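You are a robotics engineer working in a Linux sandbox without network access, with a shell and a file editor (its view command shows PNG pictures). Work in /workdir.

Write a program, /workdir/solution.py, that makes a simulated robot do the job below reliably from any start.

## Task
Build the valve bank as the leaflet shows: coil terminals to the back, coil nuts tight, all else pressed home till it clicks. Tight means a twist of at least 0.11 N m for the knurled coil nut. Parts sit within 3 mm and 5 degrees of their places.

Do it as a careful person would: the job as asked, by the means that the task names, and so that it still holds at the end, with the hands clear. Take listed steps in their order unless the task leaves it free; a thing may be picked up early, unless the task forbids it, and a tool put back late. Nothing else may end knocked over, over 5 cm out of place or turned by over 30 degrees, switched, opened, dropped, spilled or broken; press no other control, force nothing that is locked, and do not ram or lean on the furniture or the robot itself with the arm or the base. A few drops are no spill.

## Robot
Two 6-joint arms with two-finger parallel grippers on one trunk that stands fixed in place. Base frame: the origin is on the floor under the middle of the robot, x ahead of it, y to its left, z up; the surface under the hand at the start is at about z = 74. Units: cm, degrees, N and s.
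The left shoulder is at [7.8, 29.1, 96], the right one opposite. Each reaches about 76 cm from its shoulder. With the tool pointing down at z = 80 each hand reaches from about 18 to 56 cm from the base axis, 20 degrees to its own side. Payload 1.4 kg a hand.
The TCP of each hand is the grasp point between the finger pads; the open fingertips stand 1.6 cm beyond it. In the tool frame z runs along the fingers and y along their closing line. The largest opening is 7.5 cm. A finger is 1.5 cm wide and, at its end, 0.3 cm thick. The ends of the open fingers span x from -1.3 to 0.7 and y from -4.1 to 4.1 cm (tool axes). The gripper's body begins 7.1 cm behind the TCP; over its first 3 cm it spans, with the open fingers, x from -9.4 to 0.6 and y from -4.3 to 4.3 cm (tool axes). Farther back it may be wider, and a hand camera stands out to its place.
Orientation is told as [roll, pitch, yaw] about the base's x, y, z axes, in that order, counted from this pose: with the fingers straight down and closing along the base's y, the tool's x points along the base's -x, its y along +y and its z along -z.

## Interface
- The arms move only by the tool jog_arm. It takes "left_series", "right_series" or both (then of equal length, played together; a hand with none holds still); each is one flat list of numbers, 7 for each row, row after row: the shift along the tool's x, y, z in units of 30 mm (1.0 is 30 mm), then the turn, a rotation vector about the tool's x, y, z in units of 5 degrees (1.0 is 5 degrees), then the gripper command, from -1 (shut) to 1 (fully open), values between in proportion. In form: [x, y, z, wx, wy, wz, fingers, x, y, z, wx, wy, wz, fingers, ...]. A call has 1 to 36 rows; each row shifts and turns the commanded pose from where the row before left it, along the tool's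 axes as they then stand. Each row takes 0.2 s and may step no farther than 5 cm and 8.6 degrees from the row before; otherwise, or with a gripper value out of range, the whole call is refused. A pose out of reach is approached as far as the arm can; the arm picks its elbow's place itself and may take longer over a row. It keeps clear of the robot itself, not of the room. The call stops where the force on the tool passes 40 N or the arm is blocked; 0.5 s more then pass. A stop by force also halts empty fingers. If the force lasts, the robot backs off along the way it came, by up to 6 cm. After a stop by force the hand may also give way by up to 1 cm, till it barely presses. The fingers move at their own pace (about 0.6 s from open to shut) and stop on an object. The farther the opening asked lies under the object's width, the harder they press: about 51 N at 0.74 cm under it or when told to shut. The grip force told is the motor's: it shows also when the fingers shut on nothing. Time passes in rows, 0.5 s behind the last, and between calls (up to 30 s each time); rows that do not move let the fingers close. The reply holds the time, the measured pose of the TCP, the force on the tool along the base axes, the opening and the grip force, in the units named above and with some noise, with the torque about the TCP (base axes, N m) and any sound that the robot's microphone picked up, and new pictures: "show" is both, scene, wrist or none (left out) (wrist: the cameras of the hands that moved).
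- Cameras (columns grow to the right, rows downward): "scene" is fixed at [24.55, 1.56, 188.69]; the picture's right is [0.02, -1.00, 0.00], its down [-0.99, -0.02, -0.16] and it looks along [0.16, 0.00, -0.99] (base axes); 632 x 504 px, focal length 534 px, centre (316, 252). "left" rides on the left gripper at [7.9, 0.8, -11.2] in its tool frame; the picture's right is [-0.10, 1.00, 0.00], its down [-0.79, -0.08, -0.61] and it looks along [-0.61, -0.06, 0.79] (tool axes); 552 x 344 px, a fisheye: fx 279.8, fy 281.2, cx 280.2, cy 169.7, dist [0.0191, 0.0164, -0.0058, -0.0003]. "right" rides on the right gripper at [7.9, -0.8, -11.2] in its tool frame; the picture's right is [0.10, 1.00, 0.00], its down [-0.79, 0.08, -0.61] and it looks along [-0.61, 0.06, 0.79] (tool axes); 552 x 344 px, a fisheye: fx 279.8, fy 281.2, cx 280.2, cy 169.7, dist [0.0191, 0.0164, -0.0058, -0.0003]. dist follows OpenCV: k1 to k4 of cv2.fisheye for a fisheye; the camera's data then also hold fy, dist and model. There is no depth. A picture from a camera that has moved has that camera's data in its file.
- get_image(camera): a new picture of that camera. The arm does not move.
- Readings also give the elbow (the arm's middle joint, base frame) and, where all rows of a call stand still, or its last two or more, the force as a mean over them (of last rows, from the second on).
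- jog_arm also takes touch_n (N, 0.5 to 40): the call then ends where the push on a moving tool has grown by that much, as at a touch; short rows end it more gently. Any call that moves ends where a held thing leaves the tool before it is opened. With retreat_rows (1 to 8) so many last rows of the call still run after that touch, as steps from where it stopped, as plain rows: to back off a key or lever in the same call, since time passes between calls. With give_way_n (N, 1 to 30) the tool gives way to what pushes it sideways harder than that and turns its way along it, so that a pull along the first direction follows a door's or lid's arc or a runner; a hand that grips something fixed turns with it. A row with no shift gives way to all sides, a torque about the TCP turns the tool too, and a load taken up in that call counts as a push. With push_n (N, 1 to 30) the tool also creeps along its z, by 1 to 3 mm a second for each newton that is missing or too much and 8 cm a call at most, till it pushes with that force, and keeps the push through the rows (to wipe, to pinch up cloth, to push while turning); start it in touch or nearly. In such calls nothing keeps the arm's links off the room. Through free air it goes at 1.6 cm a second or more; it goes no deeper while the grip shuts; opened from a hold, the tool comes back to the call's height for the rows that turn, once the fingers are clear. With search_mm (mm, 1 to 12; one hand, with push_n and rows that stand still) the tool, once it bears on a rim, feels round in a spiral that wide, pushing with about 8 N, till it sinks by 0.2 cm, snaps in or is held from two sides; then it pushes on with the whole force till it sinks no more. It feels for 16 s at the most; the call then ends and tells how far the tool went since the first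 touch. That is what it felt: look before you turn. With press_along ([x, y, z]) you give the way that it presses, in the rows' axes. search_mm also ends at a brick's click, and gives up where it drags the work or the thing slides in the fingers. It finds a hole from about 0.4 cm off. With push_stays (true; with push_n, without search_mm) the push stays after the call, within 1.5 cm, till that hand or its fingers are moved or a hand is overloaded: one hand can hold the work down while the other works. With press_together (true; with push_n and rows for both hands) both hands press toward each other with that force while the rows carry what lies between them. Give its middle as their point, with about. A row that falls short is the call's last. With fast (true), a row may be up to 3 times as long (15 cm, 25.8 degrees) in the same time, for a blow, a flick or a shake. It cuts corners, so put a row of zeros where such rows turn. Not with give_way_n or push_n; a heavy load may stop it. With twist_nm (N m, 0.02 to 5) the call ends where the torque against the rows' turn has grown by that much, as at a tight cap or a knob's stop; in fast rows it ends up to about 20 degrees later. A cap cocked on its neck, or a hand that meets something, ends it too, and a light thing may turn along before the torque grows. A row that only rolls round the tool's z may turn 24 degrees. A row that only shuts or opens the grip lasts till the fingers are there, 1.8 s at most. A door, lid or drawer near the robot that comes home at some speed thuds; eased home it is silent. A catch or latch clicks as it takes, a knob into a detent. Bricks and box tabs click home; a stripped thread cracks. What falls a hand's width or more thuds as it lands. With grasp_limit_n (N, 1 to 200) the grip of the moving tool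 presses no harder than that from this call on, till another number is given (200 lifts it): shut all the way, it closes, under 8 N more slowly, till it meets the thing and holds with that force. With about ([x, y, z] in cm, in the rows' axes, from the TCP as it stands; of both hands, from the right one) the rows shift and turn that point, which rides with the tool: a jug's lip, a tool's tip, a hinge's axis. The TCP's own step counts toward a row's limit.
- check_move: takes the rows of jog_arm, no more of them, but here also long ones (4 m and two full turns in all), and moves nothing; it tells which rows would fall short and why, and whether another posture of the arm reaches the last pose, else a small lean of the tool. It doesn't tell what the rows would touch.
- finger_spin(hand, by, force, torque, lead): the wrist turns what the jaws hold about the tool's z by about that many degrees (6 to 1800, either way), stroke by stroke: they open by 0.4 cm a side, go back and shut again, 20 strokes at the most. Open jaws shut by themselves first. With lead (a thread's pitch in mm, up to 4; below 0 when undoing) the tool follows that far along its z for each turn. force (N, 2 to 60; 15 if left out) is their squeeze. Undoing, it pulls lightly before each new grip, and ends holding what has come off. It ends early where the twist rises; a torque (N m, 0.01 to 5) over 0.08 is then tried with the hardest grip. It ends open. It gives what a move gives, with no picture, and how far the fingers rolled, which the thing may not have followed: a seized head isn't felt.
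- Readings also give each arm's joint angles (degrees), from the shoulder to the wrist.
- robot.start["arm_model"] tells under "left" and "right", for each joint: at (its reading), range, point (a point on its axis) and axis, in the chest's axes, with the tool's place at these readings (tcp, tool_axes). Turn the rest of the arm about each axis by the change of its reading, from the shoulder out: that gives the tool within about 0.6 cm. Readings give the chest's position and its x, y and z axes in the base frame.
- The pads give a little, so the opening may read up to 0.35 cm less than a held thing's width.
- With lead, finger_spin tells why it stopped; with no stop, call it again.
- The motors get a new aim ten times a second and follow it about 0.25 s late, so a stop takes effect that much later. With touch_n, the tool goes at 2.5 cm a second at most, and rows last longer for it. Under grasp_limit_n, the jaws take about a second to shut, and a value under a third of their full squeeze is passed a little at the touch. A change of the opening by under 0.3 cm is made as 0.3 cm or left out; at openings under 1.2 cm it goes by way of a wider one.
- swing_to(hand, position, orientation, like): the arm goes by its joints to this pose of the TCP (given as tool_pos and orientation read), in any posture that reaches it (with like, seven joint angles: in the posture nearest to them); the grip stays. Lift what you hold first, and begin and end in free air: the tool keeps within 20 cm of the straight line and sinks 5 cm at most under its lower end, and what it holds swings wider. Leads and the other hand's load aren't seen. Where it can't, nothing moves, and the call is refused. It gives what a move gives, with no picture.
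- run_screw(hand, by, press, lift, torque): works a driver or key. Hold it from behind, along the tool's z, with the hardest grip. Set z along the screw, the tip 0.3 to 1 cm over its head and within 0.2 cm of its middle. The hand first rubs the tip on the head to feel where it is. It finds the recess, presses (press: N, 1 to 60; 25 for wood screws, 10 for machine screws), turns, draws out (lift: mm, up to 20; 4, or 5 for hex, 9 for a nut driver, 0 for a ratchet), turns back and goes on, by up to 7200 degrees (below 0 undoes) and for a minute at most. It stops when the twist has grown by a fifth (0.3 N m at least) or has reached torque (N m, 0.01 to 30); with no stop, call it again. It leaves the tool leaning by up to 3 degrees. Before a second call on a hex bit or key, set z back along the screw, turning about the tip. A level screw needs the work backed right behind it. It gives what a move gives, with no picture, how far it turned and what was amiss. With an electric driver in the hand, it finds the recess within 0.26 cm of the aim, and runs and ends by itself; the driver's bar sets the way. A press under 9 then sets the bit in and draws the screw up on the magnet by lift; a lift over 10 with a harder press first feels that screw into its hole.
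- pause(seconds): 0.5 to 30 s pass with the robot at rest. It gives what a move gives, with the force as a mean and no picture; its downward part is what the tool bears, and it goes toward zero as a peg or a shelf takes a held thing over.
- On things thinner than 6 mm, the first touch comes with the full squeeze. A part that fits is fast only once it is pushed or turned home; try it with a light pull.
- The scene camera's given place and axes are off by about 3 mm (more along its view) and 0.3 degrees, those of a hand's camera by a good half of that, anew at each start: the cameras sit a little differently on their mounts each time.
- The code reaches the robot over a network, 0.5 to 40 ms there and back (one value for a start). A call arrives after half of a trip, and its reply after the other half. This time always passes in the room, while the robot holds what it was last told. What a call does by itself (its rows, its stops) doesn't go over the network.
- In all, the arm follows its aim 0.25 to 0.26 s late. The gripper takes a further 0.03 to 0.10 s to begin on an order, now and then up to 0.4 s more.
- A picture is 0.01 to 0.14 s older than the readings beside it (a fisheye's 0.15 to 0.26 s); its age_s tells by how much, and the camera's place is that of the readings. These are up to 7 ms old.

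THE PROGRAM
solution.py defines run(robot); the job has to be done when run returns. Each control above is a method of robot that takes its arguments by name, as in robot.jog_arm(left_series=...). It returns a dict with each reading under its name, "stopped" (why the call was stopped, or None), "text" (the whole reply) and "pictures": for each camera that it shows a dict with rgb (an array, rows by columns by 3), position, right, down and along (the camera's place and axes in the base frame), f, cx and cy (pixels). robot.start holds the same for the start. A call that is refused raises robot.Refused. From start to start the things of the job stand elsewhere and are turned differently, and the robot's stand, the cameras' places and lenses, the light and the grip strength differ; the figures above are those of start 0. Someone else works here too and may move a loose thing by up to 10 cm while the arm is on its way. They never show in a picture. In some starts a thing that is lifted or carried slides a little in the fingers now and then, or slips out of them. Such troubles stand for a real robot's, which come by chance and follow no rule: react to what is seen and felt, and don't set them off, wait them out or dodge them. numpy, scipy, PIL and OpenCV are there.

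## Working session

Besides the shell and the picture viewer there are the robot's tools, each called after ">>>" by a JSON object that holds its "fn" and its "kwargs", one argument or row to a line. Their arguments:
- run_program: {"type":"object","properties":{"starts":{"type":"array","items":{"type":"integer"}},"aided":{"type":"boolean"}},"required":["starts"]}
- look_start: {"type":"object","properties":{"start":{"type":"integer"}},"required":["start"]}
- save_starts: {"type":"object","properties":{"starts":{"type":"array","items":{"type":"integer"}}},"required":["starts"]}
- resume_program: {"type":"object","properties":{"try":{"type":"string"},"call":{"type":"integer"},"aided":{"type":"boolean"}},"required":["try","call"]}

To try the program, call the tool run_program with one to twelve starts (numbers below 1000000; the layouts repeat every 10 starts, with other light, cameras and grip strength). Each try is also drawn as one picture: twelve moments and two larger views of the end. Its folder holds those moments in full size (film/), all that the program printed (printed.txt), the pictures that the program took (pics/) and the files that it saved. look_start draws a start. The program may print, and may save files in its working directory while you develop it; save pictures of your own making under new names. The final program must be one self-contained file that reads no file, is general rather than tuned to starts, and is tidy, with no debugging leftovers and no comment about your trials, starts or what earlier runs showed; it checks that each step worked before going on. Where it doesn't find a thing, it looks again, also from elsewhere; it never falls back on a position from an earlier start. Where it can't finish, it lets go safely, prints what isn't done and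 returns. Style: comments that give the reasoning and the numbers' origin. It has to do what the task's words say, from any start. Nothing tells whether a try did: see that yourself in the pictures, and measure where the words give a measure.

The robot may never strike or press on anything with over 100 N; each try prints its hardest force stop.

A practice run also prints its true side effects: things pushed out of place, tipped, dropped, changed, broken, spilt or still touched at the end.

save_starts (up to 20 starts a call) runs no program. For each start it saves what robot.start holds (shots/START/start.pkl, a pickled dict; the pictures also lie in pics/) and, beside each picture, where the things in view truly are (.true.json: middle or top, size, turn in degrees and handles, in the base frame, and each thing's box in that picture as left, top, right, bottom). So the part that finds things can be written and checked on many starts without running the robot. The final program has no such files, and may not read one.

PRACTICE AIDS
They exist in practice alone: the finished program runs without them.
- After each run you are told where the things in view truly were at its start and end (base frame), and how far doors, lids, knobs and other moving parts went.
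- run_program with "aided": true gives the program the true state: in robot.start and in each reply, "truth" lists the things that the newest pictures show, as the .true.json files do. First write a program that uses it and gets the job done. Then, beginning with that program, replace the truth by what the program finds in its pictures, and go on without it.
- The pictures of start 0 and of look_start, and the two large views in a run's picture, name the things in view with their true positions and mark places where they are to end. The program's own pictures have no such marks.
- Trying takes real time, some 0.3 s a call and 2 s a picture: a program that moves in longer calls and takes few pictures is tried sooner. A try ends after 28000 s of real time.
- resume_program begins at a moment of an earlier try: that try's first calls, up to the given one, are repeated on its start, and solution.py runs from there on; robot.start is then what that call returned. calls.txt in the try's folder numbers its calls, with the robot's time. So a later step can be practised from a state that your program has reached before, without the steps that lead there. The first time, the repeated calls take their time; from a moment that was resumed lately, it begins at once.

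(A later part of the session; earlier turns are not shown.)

```bash
cd /workdir; ls; wc -l src/*.py dev/*.py; cat src/a_head.py src/b_shape.py
```

```text
__pycache__
dev
pics
runs
shots
solution.py
src
start0
v
    74 src/a_head.py
   182 src/b_shape.py
   259 src/c_see.py
   306 src/e_arm.py
    94 src/f_room.py
   218 src/g_plan.py
   185 src/h_job.py
    35 dev/base0.py
    26 dev/cam.py
    30 dev/dims.py
    30 dev/e1.py
    31 dev/e2.py
    45 dev/e3.py
    25 dev/e4.py
     7 dev/e7.py
    72 dev/e8.py
   142 dev/eng.py
    13 dev/f1.py
    28 dev/f2.py
    32 dev/f3.py
    17 dev/fg.py
    33 dev/kin.py
     7 dev/lib.py
    15 dev/models.py
    16 dev/mont.py
    13 dev/or.py
    25 dev/p1.py
    69 dev/pd.py
    29 dev/pf.py
    12 dev/plot.py
     8 dev/rec.py
    21 dev/s1.py
    11 dev/s10.py
    12 dev/s2.py
    23 dev/s3.py
    15 dev/s4.py
    23 dev/s5.py
    27 dev/s6.py
    42 dev/s7.py
    17 dev/s8.py
     8 dev/s9.py
    21 dev/show.py
    14 dev/st.py
    32 dev/t1.py
    14 dev/t2.py
    18 dev/t3.py
    39 dev/t4.py
    39 dev/t5.py
    21 dev/t6.py
    33 dev/t7.py
     9 dev/viz.py
  2517 total
"""Builds the valve bank of the leaflet with two soft arms and their hand cameras."""
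import functools
import itertools

import cv2
import numpy as np
from scipy import fft, ndimage
from scipy.spatial import ConvexHull
from scipy.spatial.transform import Rotation

TABLE = 74.0                      # cm, the bench top (task sheet)
EX, EY, EZ = np.eye(3)


# ---------------------------------------------------------------- poses
# A pose is a 4 x 4 matrix in cm; angles are in degrees. Most helpers take stacks of them.

def turn(vector):
    vector = np.asarray(vector, float)
    flat = Rotation.from_rotvec(np.radians(vector.reshape(-1, 3))).as_matrix()
    return flat.reshape(vector.shape[:-1] + (3, 3))


def turn_of(matrix):
    return np.degrees(Rotation.from_matrix(matrix[..., :3, :3]).as_rotvec())


def pose(rotation=np.eye(3), place=(0, 0, 0)):
    rotation, place = np.asarray(rotation, float), np.asarray(place, float)
    out = np.zeros(np.broadcast_shapes(rotation.shape[:-2], place.shape[:-1]) + (4, 4))
    out[..., :3, :3], out[..., :3, 3], out[..., 3, 3] = rotation, place, 1
    return out


def shift(*xyz):
    return pose(place=xyz[0] if len(xyz) == 1 else xyz)


def spin(axis, angle):
    return pose(turn(np.multiply.outer(angle, axis)))


def inverse(m):
    back = np.swapaxes(m[..., :3, :3], -1, -2)
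    return pose(back, -(back @ m[..., :3, 3:])[..., 0])


def carry(m, points):
    """Points of a pose's own frame, in the outer frame."""
    points = np.asarray(points, float)
    return points @ np.swapaxes(m[..., :3, :3], -1, -2) + (m[..., None, :3, 3] if m.ndim > 2 else m[:3, 3])


def gap(a, b):
    """Shift and turn, in the outer axes, that lead from pose a to pose b."""
    return np.r_[b[:3, 3] - a[:3, 3], turn_of(b[:3, :3] @ a[:3, :3].T)]


def moved(m, step):
    """The pose after such a shift and turn."""
    return pose(turn(step[3:]) @ m[:3, :3], m[:3, 3] + step[:3])


def unit(v):
    return v / np.maximum(np.linalg.norm(v, axis=-1, keepdims=True), 1e-9)


def norm(v):
    return np.linalg.norm(v, axis=-1)


class Snag(Exception):
    """A step did not work out; the caller looks again and tries anew."""



# ---------------------------------------------------------------- shapes
# Typical RGB of each material beside the bench's, and how much its log brightness varies with light and gloss.
PAINTS = {"bench": (149, 165, 177, 0.2), "black": (52, 53, 54, 0.42), "hole": (28, 28, 28, 0.65),
          "grey": (92, 93, 94, 0.3), "white": (220, 219, 215, 0.25), "cream": (188, 185, 176, 0.33),
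          "steel": (150, 151, 152, 0.48), "brass": (132, 111, 58, 0.42), "blue": (60, 95, 162, 0.28),
          "green": (68, 148, 93, 0.28), "yellow": (228, 186, 66, 0.24), "orange": (220, 122, 76, 0.26),
          "red": (160, 55, 52, 0.28), "paper": (172, 171, 168, 0.15)}
PAINT = {name: k for k, name in enumerate(PAINTS)}
COLOUR = np.log(np.array([p[:3] for p in PAINTS.values()], np.float32) + 25)
SIDES = [(0, 1, 2), (4, 6, 5), (0, 4, 1), (2, 3, 6), (0, 2, 4), (1, 5, 3)]
RIMS = np.array([(a, a | bit) for a in range(8) for bit in (1, 2, 4) if not a & bit])


def wedge(paint, *levels):
    """A six-sided block between two rectangles, each given as (x range, y range, z)."""
    return paint, np.array([(x, y, z) for xs, ys, z in levels for y in sorted(ys) for x in sorted(xs)], float)


def box(paint, xs, ys, zs):
    return wedge(paint, (xs, ys, zs[0]), (xs, ys, zs[1]))


def peg(paint, radius, zs, x=0.0, y=0.0):
    return paint, np.array([x, y, radius, *zs], float)


def both(half):
    return -half, half


class Solid:
    """A rigid shape of blocks and upright cylinders."""

    def __init__(self, *pieces):
        blocks, pegs = [[p for p in pieces if p[1].ndim == n] for n in (2, 1)]
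        self.paints = np.array([PAINT[p[0]] for p in blocks + pegs])
        self.corners = np.array([p[1] for p in blocks]).reshape(-1, 8, 3)
        self.pegs = np.array([p[1] for p in pegs]).reshape(-1, 5)
        a, b, c = np.moveaxis(self.corners[:, SIDES], 2, 0)
        self.normals = unit(np.cross(c - a, b - a)).reshape(-1, 3)
        self.offsets = (self.normals * a.reshape(-1, 3)).sum(axis=1)
        self.points = np.vstack([self.outline(np.array([99.0, 0, 0]), 0.25)[0], self.corners.reshape(-1, 3)])
        self.middle = (self.points.min(axis=0) + self.points.max(axis=0)) / 2
        self.radius = norm(self.points - self.middle).max() + 0.05

    def cast(self, eyes, rays):
        """Distance to each ray's first hit (inf for none), the paint there and a number for the face."""
        eyes, rays = np.atleast_2d(eyes), np.where(np.abs(rays) < 1e-7, 1e-7, rays)
        rate = (rays @ self.normals.T).reshape(len(rays), -1, 6) + 1e-12
        reach = (self.offsets - eyes @ self.normals.T).reshape(len(eyes), -1, 6) / rate
        entry = np.where(rate < 0, reach, -np.inf)
        near, face, far = entry.max(axis=2), entry.argmax(axis=2), np.where(rate > 0, reach, np.inf).min(axis=2)
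        off, flat = eyes[:, None, :2] - self.pegs[:, :2], (rays[:, :2] ** 2).sum(axis=1)[:, None]
        along = off[..., 0] * rays[:, :1] + off[..., 1] * rays[:, 1:2]
        square = along ** 2 - flat * ((off ** 2).sum(axis=2) - self.pegs[:, 2] ** 2)
        root = np.sqrt(np.maximum(square, 0))
        low, high = [(self.pegs[:, k] - eyes[:, 2:]) / rays[:, 2:] for k in (3, 4)]
        mantle, lid = np.where(square > 0, (-along - root) / flat, np.inf), np.minimum(low, high)
        near, face = np.hstack([near, np.maximum(mantle, lid)]), np.hstack([face, mantle > lid])
        far = np.hstack([far, np.minimum((root - along) / flat, np.maximum(low, high))])
        near[(near > far) | (near < 0)] = np.inf
        piece, ray = near.argmin(axis=1), np.arange(len(rays))
        return near[ray, piece], self.paints[piece], face[ray, piece]

    def outline(self, eye, step):
        """Points and directions along all edges, and along the cylinders' contours as seen from the eye."""
        ends, points, ways = [self.corners[:, RIMS].reshape(-1, 2, 3)], [], []
        for x, y, radius, low, high in self.pegs:
            angle = np.linspace(0, 2 * np.pi, max(8, int(2 * np.pi * radius / step)), endpoint=False) + 0.1
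            ring = np.column_stack([np.cos(angle), np.sin(angle), 0 * angle])
            for z in (low, high) if high - low > 0.05 else (high,):
                points.append(ring * radius + [x, y, z])
                ways.append(np.cross(EZ, ring))
            spread = np.arccos(radius / max(np.hypot(eye[0] - x, eye[1] - y), radius))
            angles = np.arctan2(eye[1] - y, eye[0] - x) + np.array([spread, -spread])
            ends.append([[(x + radius * np.cos(a), y + radius * np.sin(a), z) for z in (low, high)] for a in angles])
        ends = np.vstack(ends)
        span = ends[:, 1] - ends[:, 0]
        counts = np.where(norm(span) < 0.12, 0, np.maximum(norm(span) // step, 1)).astype(int)
        line = np.repeat(np.arange(len(ends)), counts)
        share = (np.arange(len(line)) - (np.cumsum(counts) - counts)[line] + 0.5) / counts[line]
        return np.vstack(points + [ends[line, 0] + span[line] * share[:, None]]), np.vstack(ways + [unit(span[line])])


def trace(things, eye, rays):
    """As Solid.cast, for a list of (solid, pose) and rays from one eye; the bench lies behind it all."""
    best, paints, faces = np.full(len(rays), np.inf), np.zeros(len(rays), int), np.full(len(rays), -1)
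    for solid, place in things:
        to = carry(place, solid.middle) - eye
        close = np.flatnonzero(to @ to - (rays @ to) ** 2 < solid.radius ** 2)
        for some in np.array_split(close, len(close) // 4000 + 1) if len(close) else []:
            far, paint, face = solid.cast(carry(inverse(place), eye), rays[some] @ place[:3, :3])
            wins = far < best[some]
            best[some[wins]], paints[some[wins]], faces[some[wins]] = far[wins], paint[wins], face[wins]
    return best, paints, faces


# All sizes were measured by fitting these shapes to close-up pictures. Each frame is that of the finished
# bank: x to the back, y to the left, z up from the thing's underside.
DECK, PIN, END_PORT = 3.4, 0.8, (2.38, 14.78)                # the manifold's top, its pins, its end ports
BODY, TUBE, TIP, FRONT_PORT = 2.8, 2.4, 6.0, -2.7            # a valve's top, its tube's place and tip, its port
COIL, NUT = 2.6, 1.2                                         # heights
COLOURS = ["blue", "green", "yellow", "orange", "black"]     # the stations from the left, as the leaflet shows
STATIONS = [9.6, 4.8, 0.0, -4.8, -9.6]


def manifold_shape():
    pieces = [box("white", both(4.54), both(12.32), (0.4, DECK)), box("black", both(5.01), both(19.93), (0, 0.4))]
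    for side in (1, -1):
        pieces.append(box("grey", both(4.73), (side * 12.32, side * 17.54), (0.4, DECK + 0.02)))
        for x in both(END_PORT[0]):
            pieces += [peg("steel", 0.5, (0.4, 0.55), x * 1.6, side * 18.8), peg("brass", 0.82, (DECK, DECK + 0.03), x, side * END_PORT[1]),
                       peg("hole", 0.5, (DECK, DECK + 0.035), x, side * END_PORT[1])]
    for paint, y in zip(COLOURS, STATIONS):
        pieces += [peg("black", 0.34, (DECK, DECK + 0.01), x - 0.05, y) for x in (-1, 0, 1)]
        pieces += [peg("steel", 0.4, (DECK, DECK + PIN), -2.34, y), peg("steel", 0.25, (DECK, DECK + 0.66), 2.05, y),
                   box(paint, (-4.55, -3.95), (y - 1.4, y + 1.4), (DECK - 2.21, DECK + 0.01))]
    return Solid(*pieces)


def valve_shape(paint):
    ports = [peg(ring, radius, (BODY, BODY + rise), x) for x in (FRONT_PORT, -0.8)
             for ring, radius, rise in (("white", 0.67, 0.01), ("hole", 0.39, 0.02))]
    return Solid(box("black", both(3.8), both(1.1), (0, 0.9)), box(paint, both(3.8), both(1.1), (0.9, BODY)),
                 box(paint, (0.47, 1.0), both(1.08), (BODY, 3.1)), peg("steel", 0.39, (BODY, 5.3), TUBE),
                 peg("steel", 0.36, (5.3, TIP), TUBE), *ports)


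def turned_shape(*steps):
    """A stack of cylinders, each given as paint, radius and the height of its top."""
    return Solid(*[peg(paint, radius, (low, high)) for (paint, radius, high), low in zip(steps, [0] + [s[2] for s in steps])])


def finger_shape(width):
    """The two wedge fingers at an opening, in the tool's frame."""
    # Place along z, the far edge's x, and the thickness; the camera's side is flat, at x = 0.63.
    levels = [(-6.3, -6.0, 2.4), (-5.11, -4.87, 2.3), (-1.1, -2.52, 0.67), (1.46, -0.63, 0.245)]
    return Solid(*[wedge("black", *[((x, 0.63), (side * width / 2, side * (width / 2 + thick)), z) for z, x, thick in pair])
                   for side in (1, -1) for pair in zip(levels, levels[1:])])


RAIL = Solid(box("black", (-9.4, 1.2), both(5.0), (-12.0, -6.3)))


class Kind:
    """A kind of thing: its shape, its most telling paint, and its poses at rest with its middle over the origin.

    downs are the ways, in its own frame, that may point down; the first few (usual) are the common ones.
    """

    def __init__(self, name, paint, solid, downs=(-EZ,), usual=1, round_=False):
        self.name, self.paint, self.solid, self.usual, self.round = name, paint, solid, usual, round_
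        self.downs, self.rests, self.bulk = unit(np.array(downs, float)), [], ConvexHull(solid.points).volume
        for down in self.downs:
            axis = np.cross(EZ, down) if abs(down[2]) < 0.999 else EX
            rest = spin(unit(axis), np.degrees(np.arccos(-down[2])))
            middle, low = carry(rest, solid.middle), carry(rest, solid.points)[:, 2].min()
            self.rests.append(shift(-middle[0], -middle[1], -low) @ rest)


PLATFORM = Kind("platform", "black", Solid(box("black", (-9.0, 16.3), both(44.0), (TABLE, 85.5))))     # the robot's own
MANIFOLD = Kind("manifold", "white", manifold_shape())
RACK = Kind("rack", "white", Solid(box("white", both(4.35), both(7.5), (0, 2.0)),
                                   *[peg("grey", 0.4, (2.0, 2.01), x, y) for x in both(2.68) for y in (-5.25, 0, 5.25)]))
LEAFLET = Kind("leaflet", "paper", Solid(wedge("paper", ((0, 0.4), both(20.8), 0), ((15.0, 15.4), both(20.8), 26.2))))
VALVES = [Kind(c + " valve", c, valve_shape(c), [-EZ, EY, -EY, EX, -EX, (-3.2, 0, 5.85)], 3) for c in COLOURS[:4]]
PLATE = Kind("plate", "black", Solid(box("black", both(3.8), both(1.1), (0, 1.78)),
                                     box("white", (-3.45, -2.62), both(0.81), (1.78, 1.79))), [-EZ, EY, -EY, EZ, EX, -EX])
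COIL_KIND = Kind("coil", "black", Solid(box("black", both(1.3), both(1.07), (0.03, 2.55)), peg("hole", 0.47, (2.55, 2.56)),
                                        peg("hole", 0.47, (0.02, 0.03)), box("white", (1.3, 2.08), both(0.76), (0.8, 2.54)),
                                        *[box("brass", (2.08, 2.68), (y - 0.05, y + 0.05), (1.35, 1.87)) for y in both(0.4)]),
                 [-EZ, EY, -EY, EZ, -EX])
NUT_KIND = Kind("nut", "hole", Solid(peg("steel", 1.0, (0, NUT)), peg("hole", 0.41, (-0.01, NUT + 0.01))), [-EZ, EX], round_=True)
STOPPER = Kind("stopper", "red", turned_shape(("steel", 0.28, 1.08), ("red", 0.63, 2.8)), [EX, EZ], round_=True)
SILENCER = Kind("silencer", "cream", turned_shape(("steel", 0.39, 1.25), ("blue", 0.84, 1.76), ("cream", 0.86, 4.6)),
                [EX, EZ], round_=True)
NIPPLE = Kind("nipple", "brass", turned_shape(("steel", 0.39, 1.3), ("brass", 0.85, 3.05), ("brass", 0.51, 3.75),
                                              ("brass", 0.38, 4.15), ("brass", 0.47, 4.85)), [EX], round_=True)
GAUGE = Kind("gauge", "white", turned_shape(("steel", 0.39, 2.25), ("black", 1.95, 4.17), ("white", 1.78, 4.18)),
             [-EZ, (2.25, 0, -1.56), EX, EZ], 2, round_=True)
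```

```bash
cd /workdir; cat src/e_arm.py
```

```text
# ---------------------------------------------------------------- the arms
# Link lengths, from robot.start["arm_model"]: the shoulder is 2 cm off the first joint's axis,
# then come the upper arm, the cranked forearm, the wrist link and the TCP, 4.41 cm off the roll axis.
SHOULDER, UPPER, FORE, WRIST = 2.0, 26.4, np.array([24.5, 6.0]), 7.4
TCP = pose([[0, 0, 1], [0, 1, 0], [-1, 0, 0]], [16.63, 0, -4.41])
DOWN = pose(np.diag([-1.0, 1.0, -1.0]))             # the tool pose that reads [0, 0, 0]
JOINTS = [0, 1, 3, 4, 5, 6]                         # the third of the seven readings is a dummy
# Degrees by which each joint stops short of its aim (friction), and its droop, as the readings show them.
STICK = np.array([0.30, 1.55, 1.05, 0.75, 0.85, 0.95])
DROOP = np.array([0.0, 0.1, 0.5, -0.2, 0.1, 0.0])
# Share of that lag by which a link trails its own motor, as the hand camera shows it.
GIVE = np.array([0.50, 0.06, 0.05, 0.18, 0.25, 0.52])
JERK = np.array([0.06, 0.16, 0.13, 0.07, 0.07, 0.1])     # degrees by which a small step of each joint scatters
SPRING = np.array([80.0, 80, 80, 11, 10, 7])              # N m per radian that the aim leads, from the force readings
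PARK = np.array([95.0, -5.0, 105.0, 75.0, 0.0, 0.0])   # pointing sideways, out of the scene camera's way


class Arm:
    """One arm: kinematics, moves that allow for friction, and a running estimate of its true pose.

    Joint angles are kept with the signs of the right arm and with the wrist's 90 degrees taken off.
    """

    def __init__(self, robot, side):
        self.robot, self.side = robot, side
        model, chest = robot.start["arm_model"][side], np.array(robot.start["chest position"])
        mirror = np.sign(model["axis"][0][2])
        self.signs = np.array([mirror, 1, 1, 1, -mirror, mirror])
        self.zero = np.array([0, 0, 0, 0, 90.0, 0])
        self.limits = np.sort((np.array(model["range"])[JOINTS].T - self.zero) * self.signs, axis=0)
        self.base = chest + [model["point"][0][0], model["point"][0][1], model["point"][1][2]]
        self.outward = np.sign(self.base[1])
        self.grip, self.q, self.fits, self.heard, self.halted = 1.0, None, [], [], False
        self.edges = np.array([-STICK, STICK]) - DROOP          # how far the aim must lead to move a joint either way
        # Unknowns of the true pose and their spread: 6 joint offsets, sag of three joints, GIVE's error,
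        # the shoulder's place, the camera's mount, and a remainder that holds only near the last look.
        self.spread = np.r_[1.0, 1.0, 1.5, 2.0, 1.5, 3.0, [0.08, 0.15, 0.5], [0.15, 0.04, 0.04, 0.1, 0.15, 0.15],
                            [0.6] * 3, [0.15] * 3, [0.2] * 3, [0.12] * 3, [0.25] * 3]
        self.errors, self.doubt = np.zeros(len(self.spread)), np.diag(self.spread ** 2)
        self.note(robot.start)
        self.aim = self.q.copy()
        self.aim_pose = self.read.copy()
        self.mount = inverse(self.read) @ Picture(robot.start["pictures"][side]).pose

    def frames(self, q):
        """Poses of the six joints and of the TCP."""
        q = np.asarray(q, float)
        out = [shift(self.base) @ spin(EZ, q[..., 0])]
        for link, axis, angle in (((SHOULDER, 0, 0), EY, q[..., 1]), ((0, 0, UPPER), EY, q[..., 2] - 90),
                                  ((FORE[0], 0, FORE[1]), EY, q[..., 3]), ((WRIST, 0, 0), EZ, q[..., 4]),
                                  ((0, 0, 0), EX, q[..., 5])):
            out.append(out[-1] @ pose(turn(np.multiply.outer(angle, axis)), link))
        return out + [out[-1] @ TCP]

    def forward(self, q):
        return self.frames(q)[-1]

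    def jacobian(self, q):
        """cm and degrees at the TCP for each degree of each joint."""
        frames = np.array(self.frames(q))
        axes = frames[np.arange(6), :3, [2, 1, 1, 1, 2, 0]]
        return np.vstack([np.radians(np.cross(axes, frames[6, :3, 3] - frames[:6, :3, 3])).T, axes.T])

    def solve(self, tool):
        """Joint angles (elbow up) for TCP poses; NaN where the arm is too short."""
        hand = tool @ inverse(TCP)
        wrist = hand[..., :3, 3] - self.base
        q1 = np.degrees(np.arctan2(wrist[..., 1], wrist[..., 0]))
        r = turn(np.multiply.outer(-q1, EZ)) @ hand[..., :3, :3]
        pitch = np.arctan2(-r[..., 2, 0], r[..., 0, 0])
        q5 = np.degrees(np.arcsin(np.clip(r[..., 1, 0], -1, 1)))
        q6 = np.degrees(np.arctan2(-r[..., 1, 2], r[..., 1, 1]))
        out = norm(wrist[..., :2]) - SHOULDER - WRIST * np.cos(pitch)
        up = wrist[..., 2] + WRIST * np.sin(pitch)
        fore, crank = norm(FORE), np.arctan2(FORE[0], FORE[1])
        cosine = (out ** 2 + up ** 2 - UPPER ** 2 - fore ** 2) / (2 * UPPER * fore)
        bend = np.arccos(np.where(np.abs(cosine) < 1, cosine, np.nan))
        q2 = np.degrees(np.arctan2(out, up) - np.arctan2(fore * np.sin(bend), UPPER + fore * np.cos(bend)))
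        q3 = np.degrees(bend - crank) + 90
        return np.stack([q1, q2, q3, np.degrees(pitch) - q2 - q3 + 90, q5, q6], axis=-1)

    def room(self, q):
        """Degrees left to the nearest joint limit; the elbow's is where it is nearly straight."""
        low = np.maximum(self.limits[0], [-125, -30, 20, -88, -70, -118])
        high = np.minimum(self.limits[1], [125, 118, 150, 88, 70, 118])
        return np.nan_to_num(np.minimum(q - low, high - q), nan=-99).min(axis=-1)

    # -- the true pose

    def bias(self, q, errors):
        """What the links' angles have beyond the readings; the sag grows with each joint's lever."""
        reach = np.radians(np.cumsum(q[..., 1:4], axis=-1))
        lever = np.stack([9 * np.sin(reach[..., 0]) + 5 * np.sin(reach[..., 1]), 5 * np.sin(reach[..., 1]),
                          np.sin(reach[..., 2])], axis=-1)
        out = np.broadcast_to(errors[:6], q.shape).copy()
        out[..., 1:4] += (errors[6:9] + [0.06, 0.1, 0.5]) * lever
        return out

    def true_pose(self, q, lag=0.0, errors=None):
        e = self.errors if errors is None else errors
        tool = self.forward(q + self.bias(q, e) + (GIVE + e[9:15]) * np.clip(lag, -1.6, 1.6))
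        return pose(turn(e[27:30]) @ tool[..., :3, :3], tool[..., :3, 3] + e[15:18] + e[24:27])

    def lens(self, errors=None):
        """The camera in the tool's frame."""
        return moved(self.mount, (self.errors if errors is None else errors)[18:24])

    @property
    def tool(self):
        return self.true_pose(self.q, self.q - self.aim)

    def joints_for(self, tool):
        """The readings at which the tool truly has this pose."""
        e = self.errors
        links = self.solve(pose(turn(-e[27:30]) @ tool[..., :3, :3], tool[..., :3, 3] - e[15:18] - e[24:27]))
        return links - self.bias(links - self.bias(links, e), e)

    def observe(self, picture, things, others, centre, slack, guess=(0, 0, 0), carried=False, least=0.35):
        """Fits things in a picture, and shares what is amiss between the arm's unknowns and their own slack.

        This is a Kalman update. It gives the fit, whose motion then leads to the things' true poses, or None.
        """
        tool = self.tool

        def seen(e):
            now = self.true_pose(self.q, self.q - self.aim, e)
            motion = picture.pose @ inverse(now @ self.lens(e)) @ (now @ inverse(tool) if carried else np.eye(4))
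            return gap(shift(centre), motion @ shift(centre))

        picture.pose = tool @ self.lens()
        slope = np.array([seen(self.errors + 1e-3 * d) for d in np.eye(len(self.errors))]).T / 1e-3
        doubt = slope @ self.doubt @ slope.T + slack
        reach = np.clip(2.5 * np.sqrt(np.trace(doubt[:3, :3])) * picture.focal[0] / norm(centre - picture.pose[:3, 3]), 5, 44)
        size = max(solid.radius for solid, _ in things)
        fit = Fit(picture, things, others, centre, doubt, 7 if np.any(guess) else reach, np.clip(size, 2, 5), guess)
        print('      obs',len(things),round(size,1),'reach',round(reach),'share',round(fit.share,2),fit.count,getattr(fit,'step',None)); self.fits.append(fit) #DEBUG
        if fit.share < least or fit.count < 20:
            return None
        gain = self.doubt @ slope.T @ np.linalg.inv(doubt)
        self.errors = self.errors + gain @ fit.step
        self.doubt = self.doubt - gain @ (doubt - np.linalg.inv(np.linalg.inv(doubt) + fit.weight)) @ gain.T
        before, picture.pose = picture.pose, self.tool @ self.lens()
        fit.motion = picture.pose @ inverse(before) @ fit.motion
        return fit

    def note(self, reply):
        """Takes in a reply's readings."""
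        self.reply, side = reply, self.side
        self.width = reply[side + "_grip_width"]
        rotation = Rotation.from_euler("xyz", reply[side + "_orientation"], degrees=True).as_matrix()
        self.read = pose(rotation, reply[side + "_tool_pos"]) @ DOWN
        q = (np.array(reply[side + "_joint angles"])[JOINTS] - self.zero) * self.signs
        # The joints are told to 0.1 degree only; the pose, told to 0.1 mm, refines them.
        slope, trust = self.jacobian(q), np.diag([9.0, 9, 9, 1, 1, 1])
        q = q + np.linalg.solve(slope.T @ trust @ slope + np.eye(6), slope.T @ trust @ gap(self.forward(q), self.read))
        if self.q is not None:
            # The remainder fades over some 20 degrees of joint travel.
            keep = np.ones(len(self.errors))
            keep[24:] = np.exp(-norm(q - self.q) / 20)
            self.errors = self.errors * keep
            self.doubt = self.doubt * np.outer(keep, keep) + np.diag(self.spread ** 2 * (1 - keep ** 2))
        self.q = q

    # -- moving

    def send(self, aims, grip=None, rest=0, **options):
        """Plays joint aims as rows, then rest rows that stand still."""
        self.grip = self.grip if grip is None else grip
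        rows, poses = [], [self.aim_pose]
        for tool in list(self.forward(np.array(aims))) if len(aims) else []:
            step = inverse(poses[-1]) @ tool
            rows.append(np.r_[step[:3, 3] / 3, turn_of(step) / 5, self.grip])
            poses.append(tool)
        rows += [np.r_[np.zeros(6), self.grip]] * rest
        poses += poses[-1:] * rest
        for first in range(0, len(rows), 36):
            series = [round(float(v), 5) for row in rows[first:first + 36] for v in row]
            self.note(self.robot.jog_arm(**{self.side + "_series": series}, **options))
            text = self.reply["text"]
            self.halted = bool(self.reply["stopped"]) or "commanded pose is now" in text or "out of reach" in text
            self.heard += [line for line in text.splitlines() if line.startswith(("sound", "heard"))]
            if extra(self.reply): print('   !!',extra(self.reply)) #DEBUG
            if self.halted:
                self.aim, self.aim_pose = self.q.copy(), self.read.copy()
                break
            self.aim_pose = poses[min(first + 36, len(rows))]
            self.aim = self.solve(self.aim_pose)
        return self.reply

    def follow(self, path, speed=4.0, **options):
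        """Runs through joint postures, leading each joint by its friction. speed is in cm a row."""
        aims, q, lead = [], self.q, self.aim - self.q
        for goal in path:
            probe = self.forward(np.linspace(q, goal, 7))
            length = 6 * max(norm(np.diff(probe[:, :3, 3], axis=0)).max() / speed,
                             norm(turn_of(inverse(probe[:-1]) @ probe[1:])).max() / min(2 * speed, 7.0))
            count = max(1, int(np.ceil(length)))
            # A joint that hardly has to move is left as it is.
            lead = np.where(np.abs(goal - q) > 0.15, self.lead(goal - q), lead)
            aims += list(np.linspace(q, goal, count + 1)[1:] + lead)
            q, way = goal, goal - q
        self.send(self.paced(aims), **options)
        if not self.halted:
            # Friction changes along the way; half of what a joint now lags is taken for the new rule.
            self.update_edges(way * (np.abs(way) > 0.15), 0.5)

    def lead(self, way):
        return np.where(way > 0, self.edges[1], self.edges[0])

    def update_edges(self, way, share):
        for edge, side in zip(self.edges, (-1, 1)):
            lag = np.clip(self.aim - self.q, *np.sort([side * STICK * 0.4 - DROOP, side * (STICK * 1.5 + 0.2) - DROOP], axis=0))
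            edge += share * (lag - edge) * (way * side > 0)

    def paced(self, aims):
        """The aims within the joints' ranges and split into steps that a row may take."""
        out = [self.aim]
        for aim in np.clip(aims, np.maximum(self.limits[0] + 0.5, [-180, -90, 16, -90, -90, -180]), self.limits[1] - 0.5):
            step = gap(*self.forward(np.array([out[-1], aim])))
            count = int(max(norm(step[:3]) / 4.7, norm(step[3:]) / 8.1)) + 1
            out += list(np.linspace(out[-1], aim, count + 1)[1:])
        return out[1:]

    def line(self, goal, step=1.0):
        """Joint postures along the straight line to a true TCP pose."""
        start = self.true_pose(self.q)
        way = gap(start, goal)
        count = int(max(norm(way[:3]) / step, norm(way[3:]) / (8 * step))) + 1
        path = self.joints_for(np.array([moved(start, way * k / count) for k in range(1, count + 1)]))
        if self.room(path).min() < -3:
            raise Snag("out of reach")
        return path

    def slope_at(self, point):
        """As jacobian, for a point that rides with the tool."""
        slope = self.jacobian(self.q)
        slope[:3] += np.radians(np.cross(slope[3:].T, self.tool[:3, :3] @ point)).T
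        return slope

    def settle(self, goal, point, within, along=EZ, tries=6):
        """Trims the joints till a point that rides with the tool is at its place, but for a little along one way.

        Each joint that is stirred adds its own stick-slip, so the set with the least expected miss is moved.
        """
        along = np.outer(unit(along), unit(along))
        trust = np.diag([0, 0, 0, 1, 1, 1]) / (25 * within) ** 2
        trust[:3, :3] = (np.eye(3) - along) / within ** 2 + along / max(0.15, within) ** 2
        for k in range(tries + 1):
            miss, slope = gap(self.tool @ shift(point), goal @ shift(point)), self.slope_at(point)
            print('      settle',miss,round(miss@trust@miss,1),self.aim-self.q) #DEBUG
            if miss @ trust @ miss < 2 or k == tries:
                break
            best = miss @ trust @ miss, None
            for used in np.array(list(itertools.product((0, 1), repeat=6)))[1:]:
                some = slope * used
                stiff = some.T @ trust @ some
                step = np.linalg.solve(stiff + 0.05 * np.eye(6), some.T @ trust @ miss)
                left = miss - some @ step
                cost = left @ trust @ left + np.diag(stiff) @ (JERK * (1 + 0.5 * (step * (self.aim - self.q + DROOP) < 0))) ** 2
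                if cost < best[0]:
                    best = cost, step
            if best[1] is None:
                break
            step = best[1]
            self.send(self.paced([np.where(step != 0, self.q + step + self.lead(step), self.aim)]), rest=1)
            self.update_edges(step, 0.8)
        return miss

    def sink(self, depth, stride=0.25, firm=0.55):
        """Goes on straight down by up to depth cm; tells if it met something, that is, fell so far behind its aim."""
        start = self.tool[2, 3]
        for k in range(1, int((depth + firm) / stride) + 2):
            slope = self.jacobian(self.q)
            step = np.linalg.solve(slope.T @ slope + 1e-3 * np.eye(6), slope.T @ [0, 0, -stride, 0, 0, 0])
            self.send(self.paced([self.aim + step]))
            gone = start - self.tool[2, 3]
            print('      sink',round(k*stride,2),round(gone,2),self.reply[self.side+'_ft_force'],self.aim-self.q) #DEBUG
            if self.halted or k * stride - gone > firm or gone > depth:
                break
        return gone <= depth

    def relax(self):
        """Takes the aim back to where no joint is moved by it, so that nothing jumps when the hand lets go."""
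        middle = self.edges.mean(axis=0)
        self.send(self.paced([self.q + middle + np.clip(self.aim - self.q - middle, -0.5 * STICK, 0.5 * STICK)]))

    def pressing(self, force, point):
        """The aim that pushes a point that rides with the tool down with so many N."""
        torque = -force * np.degrees(self.slope_at(point)[2]) / 100
        return self.q + np.degrees(torque / SPRING) + np.where(np.abs(torque) > 0.05, self.lead(torque), 0)

    def fingers(self, width, **options):
        """Opens to a width in cm, or shuts for 0."""
        return self.send([], grip=float(np.clip(width / 3.75 - 1, -1, 1)), rest=4, **options)

    def look(self):
        """A picture at rest, with the best estimate of the camera's pose."""
        self.send([], rest=2, show="wrist")
        pictures = self.reply["pictures"] or self.robot.get_image(camera=self.side)["pictures"]
        # Even at rest, the play in the joints lets the remainder drift a little from look to look.
        self.doubt[24:, 24:] += np.diag((0.15 * self.spread[24:]) ** 2)
        picture = Picture(pictures[self.side], self.tool @ self.lens())
        self.fits=[]; REC.append(dict(tag=TAG[0],t=self.reply['time'],side=self.side,pic=pictures[self.side],pose=picture.pose,tool=self.tool,q=self.q,aim=self.aim,width=self.width,truth=self.reply.get('truth'),fits=self.fits,errors=self.errors)); print('    look',len(REC)-1,TAG[0],self.reply['time']) #DEBUG
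        return picture
```

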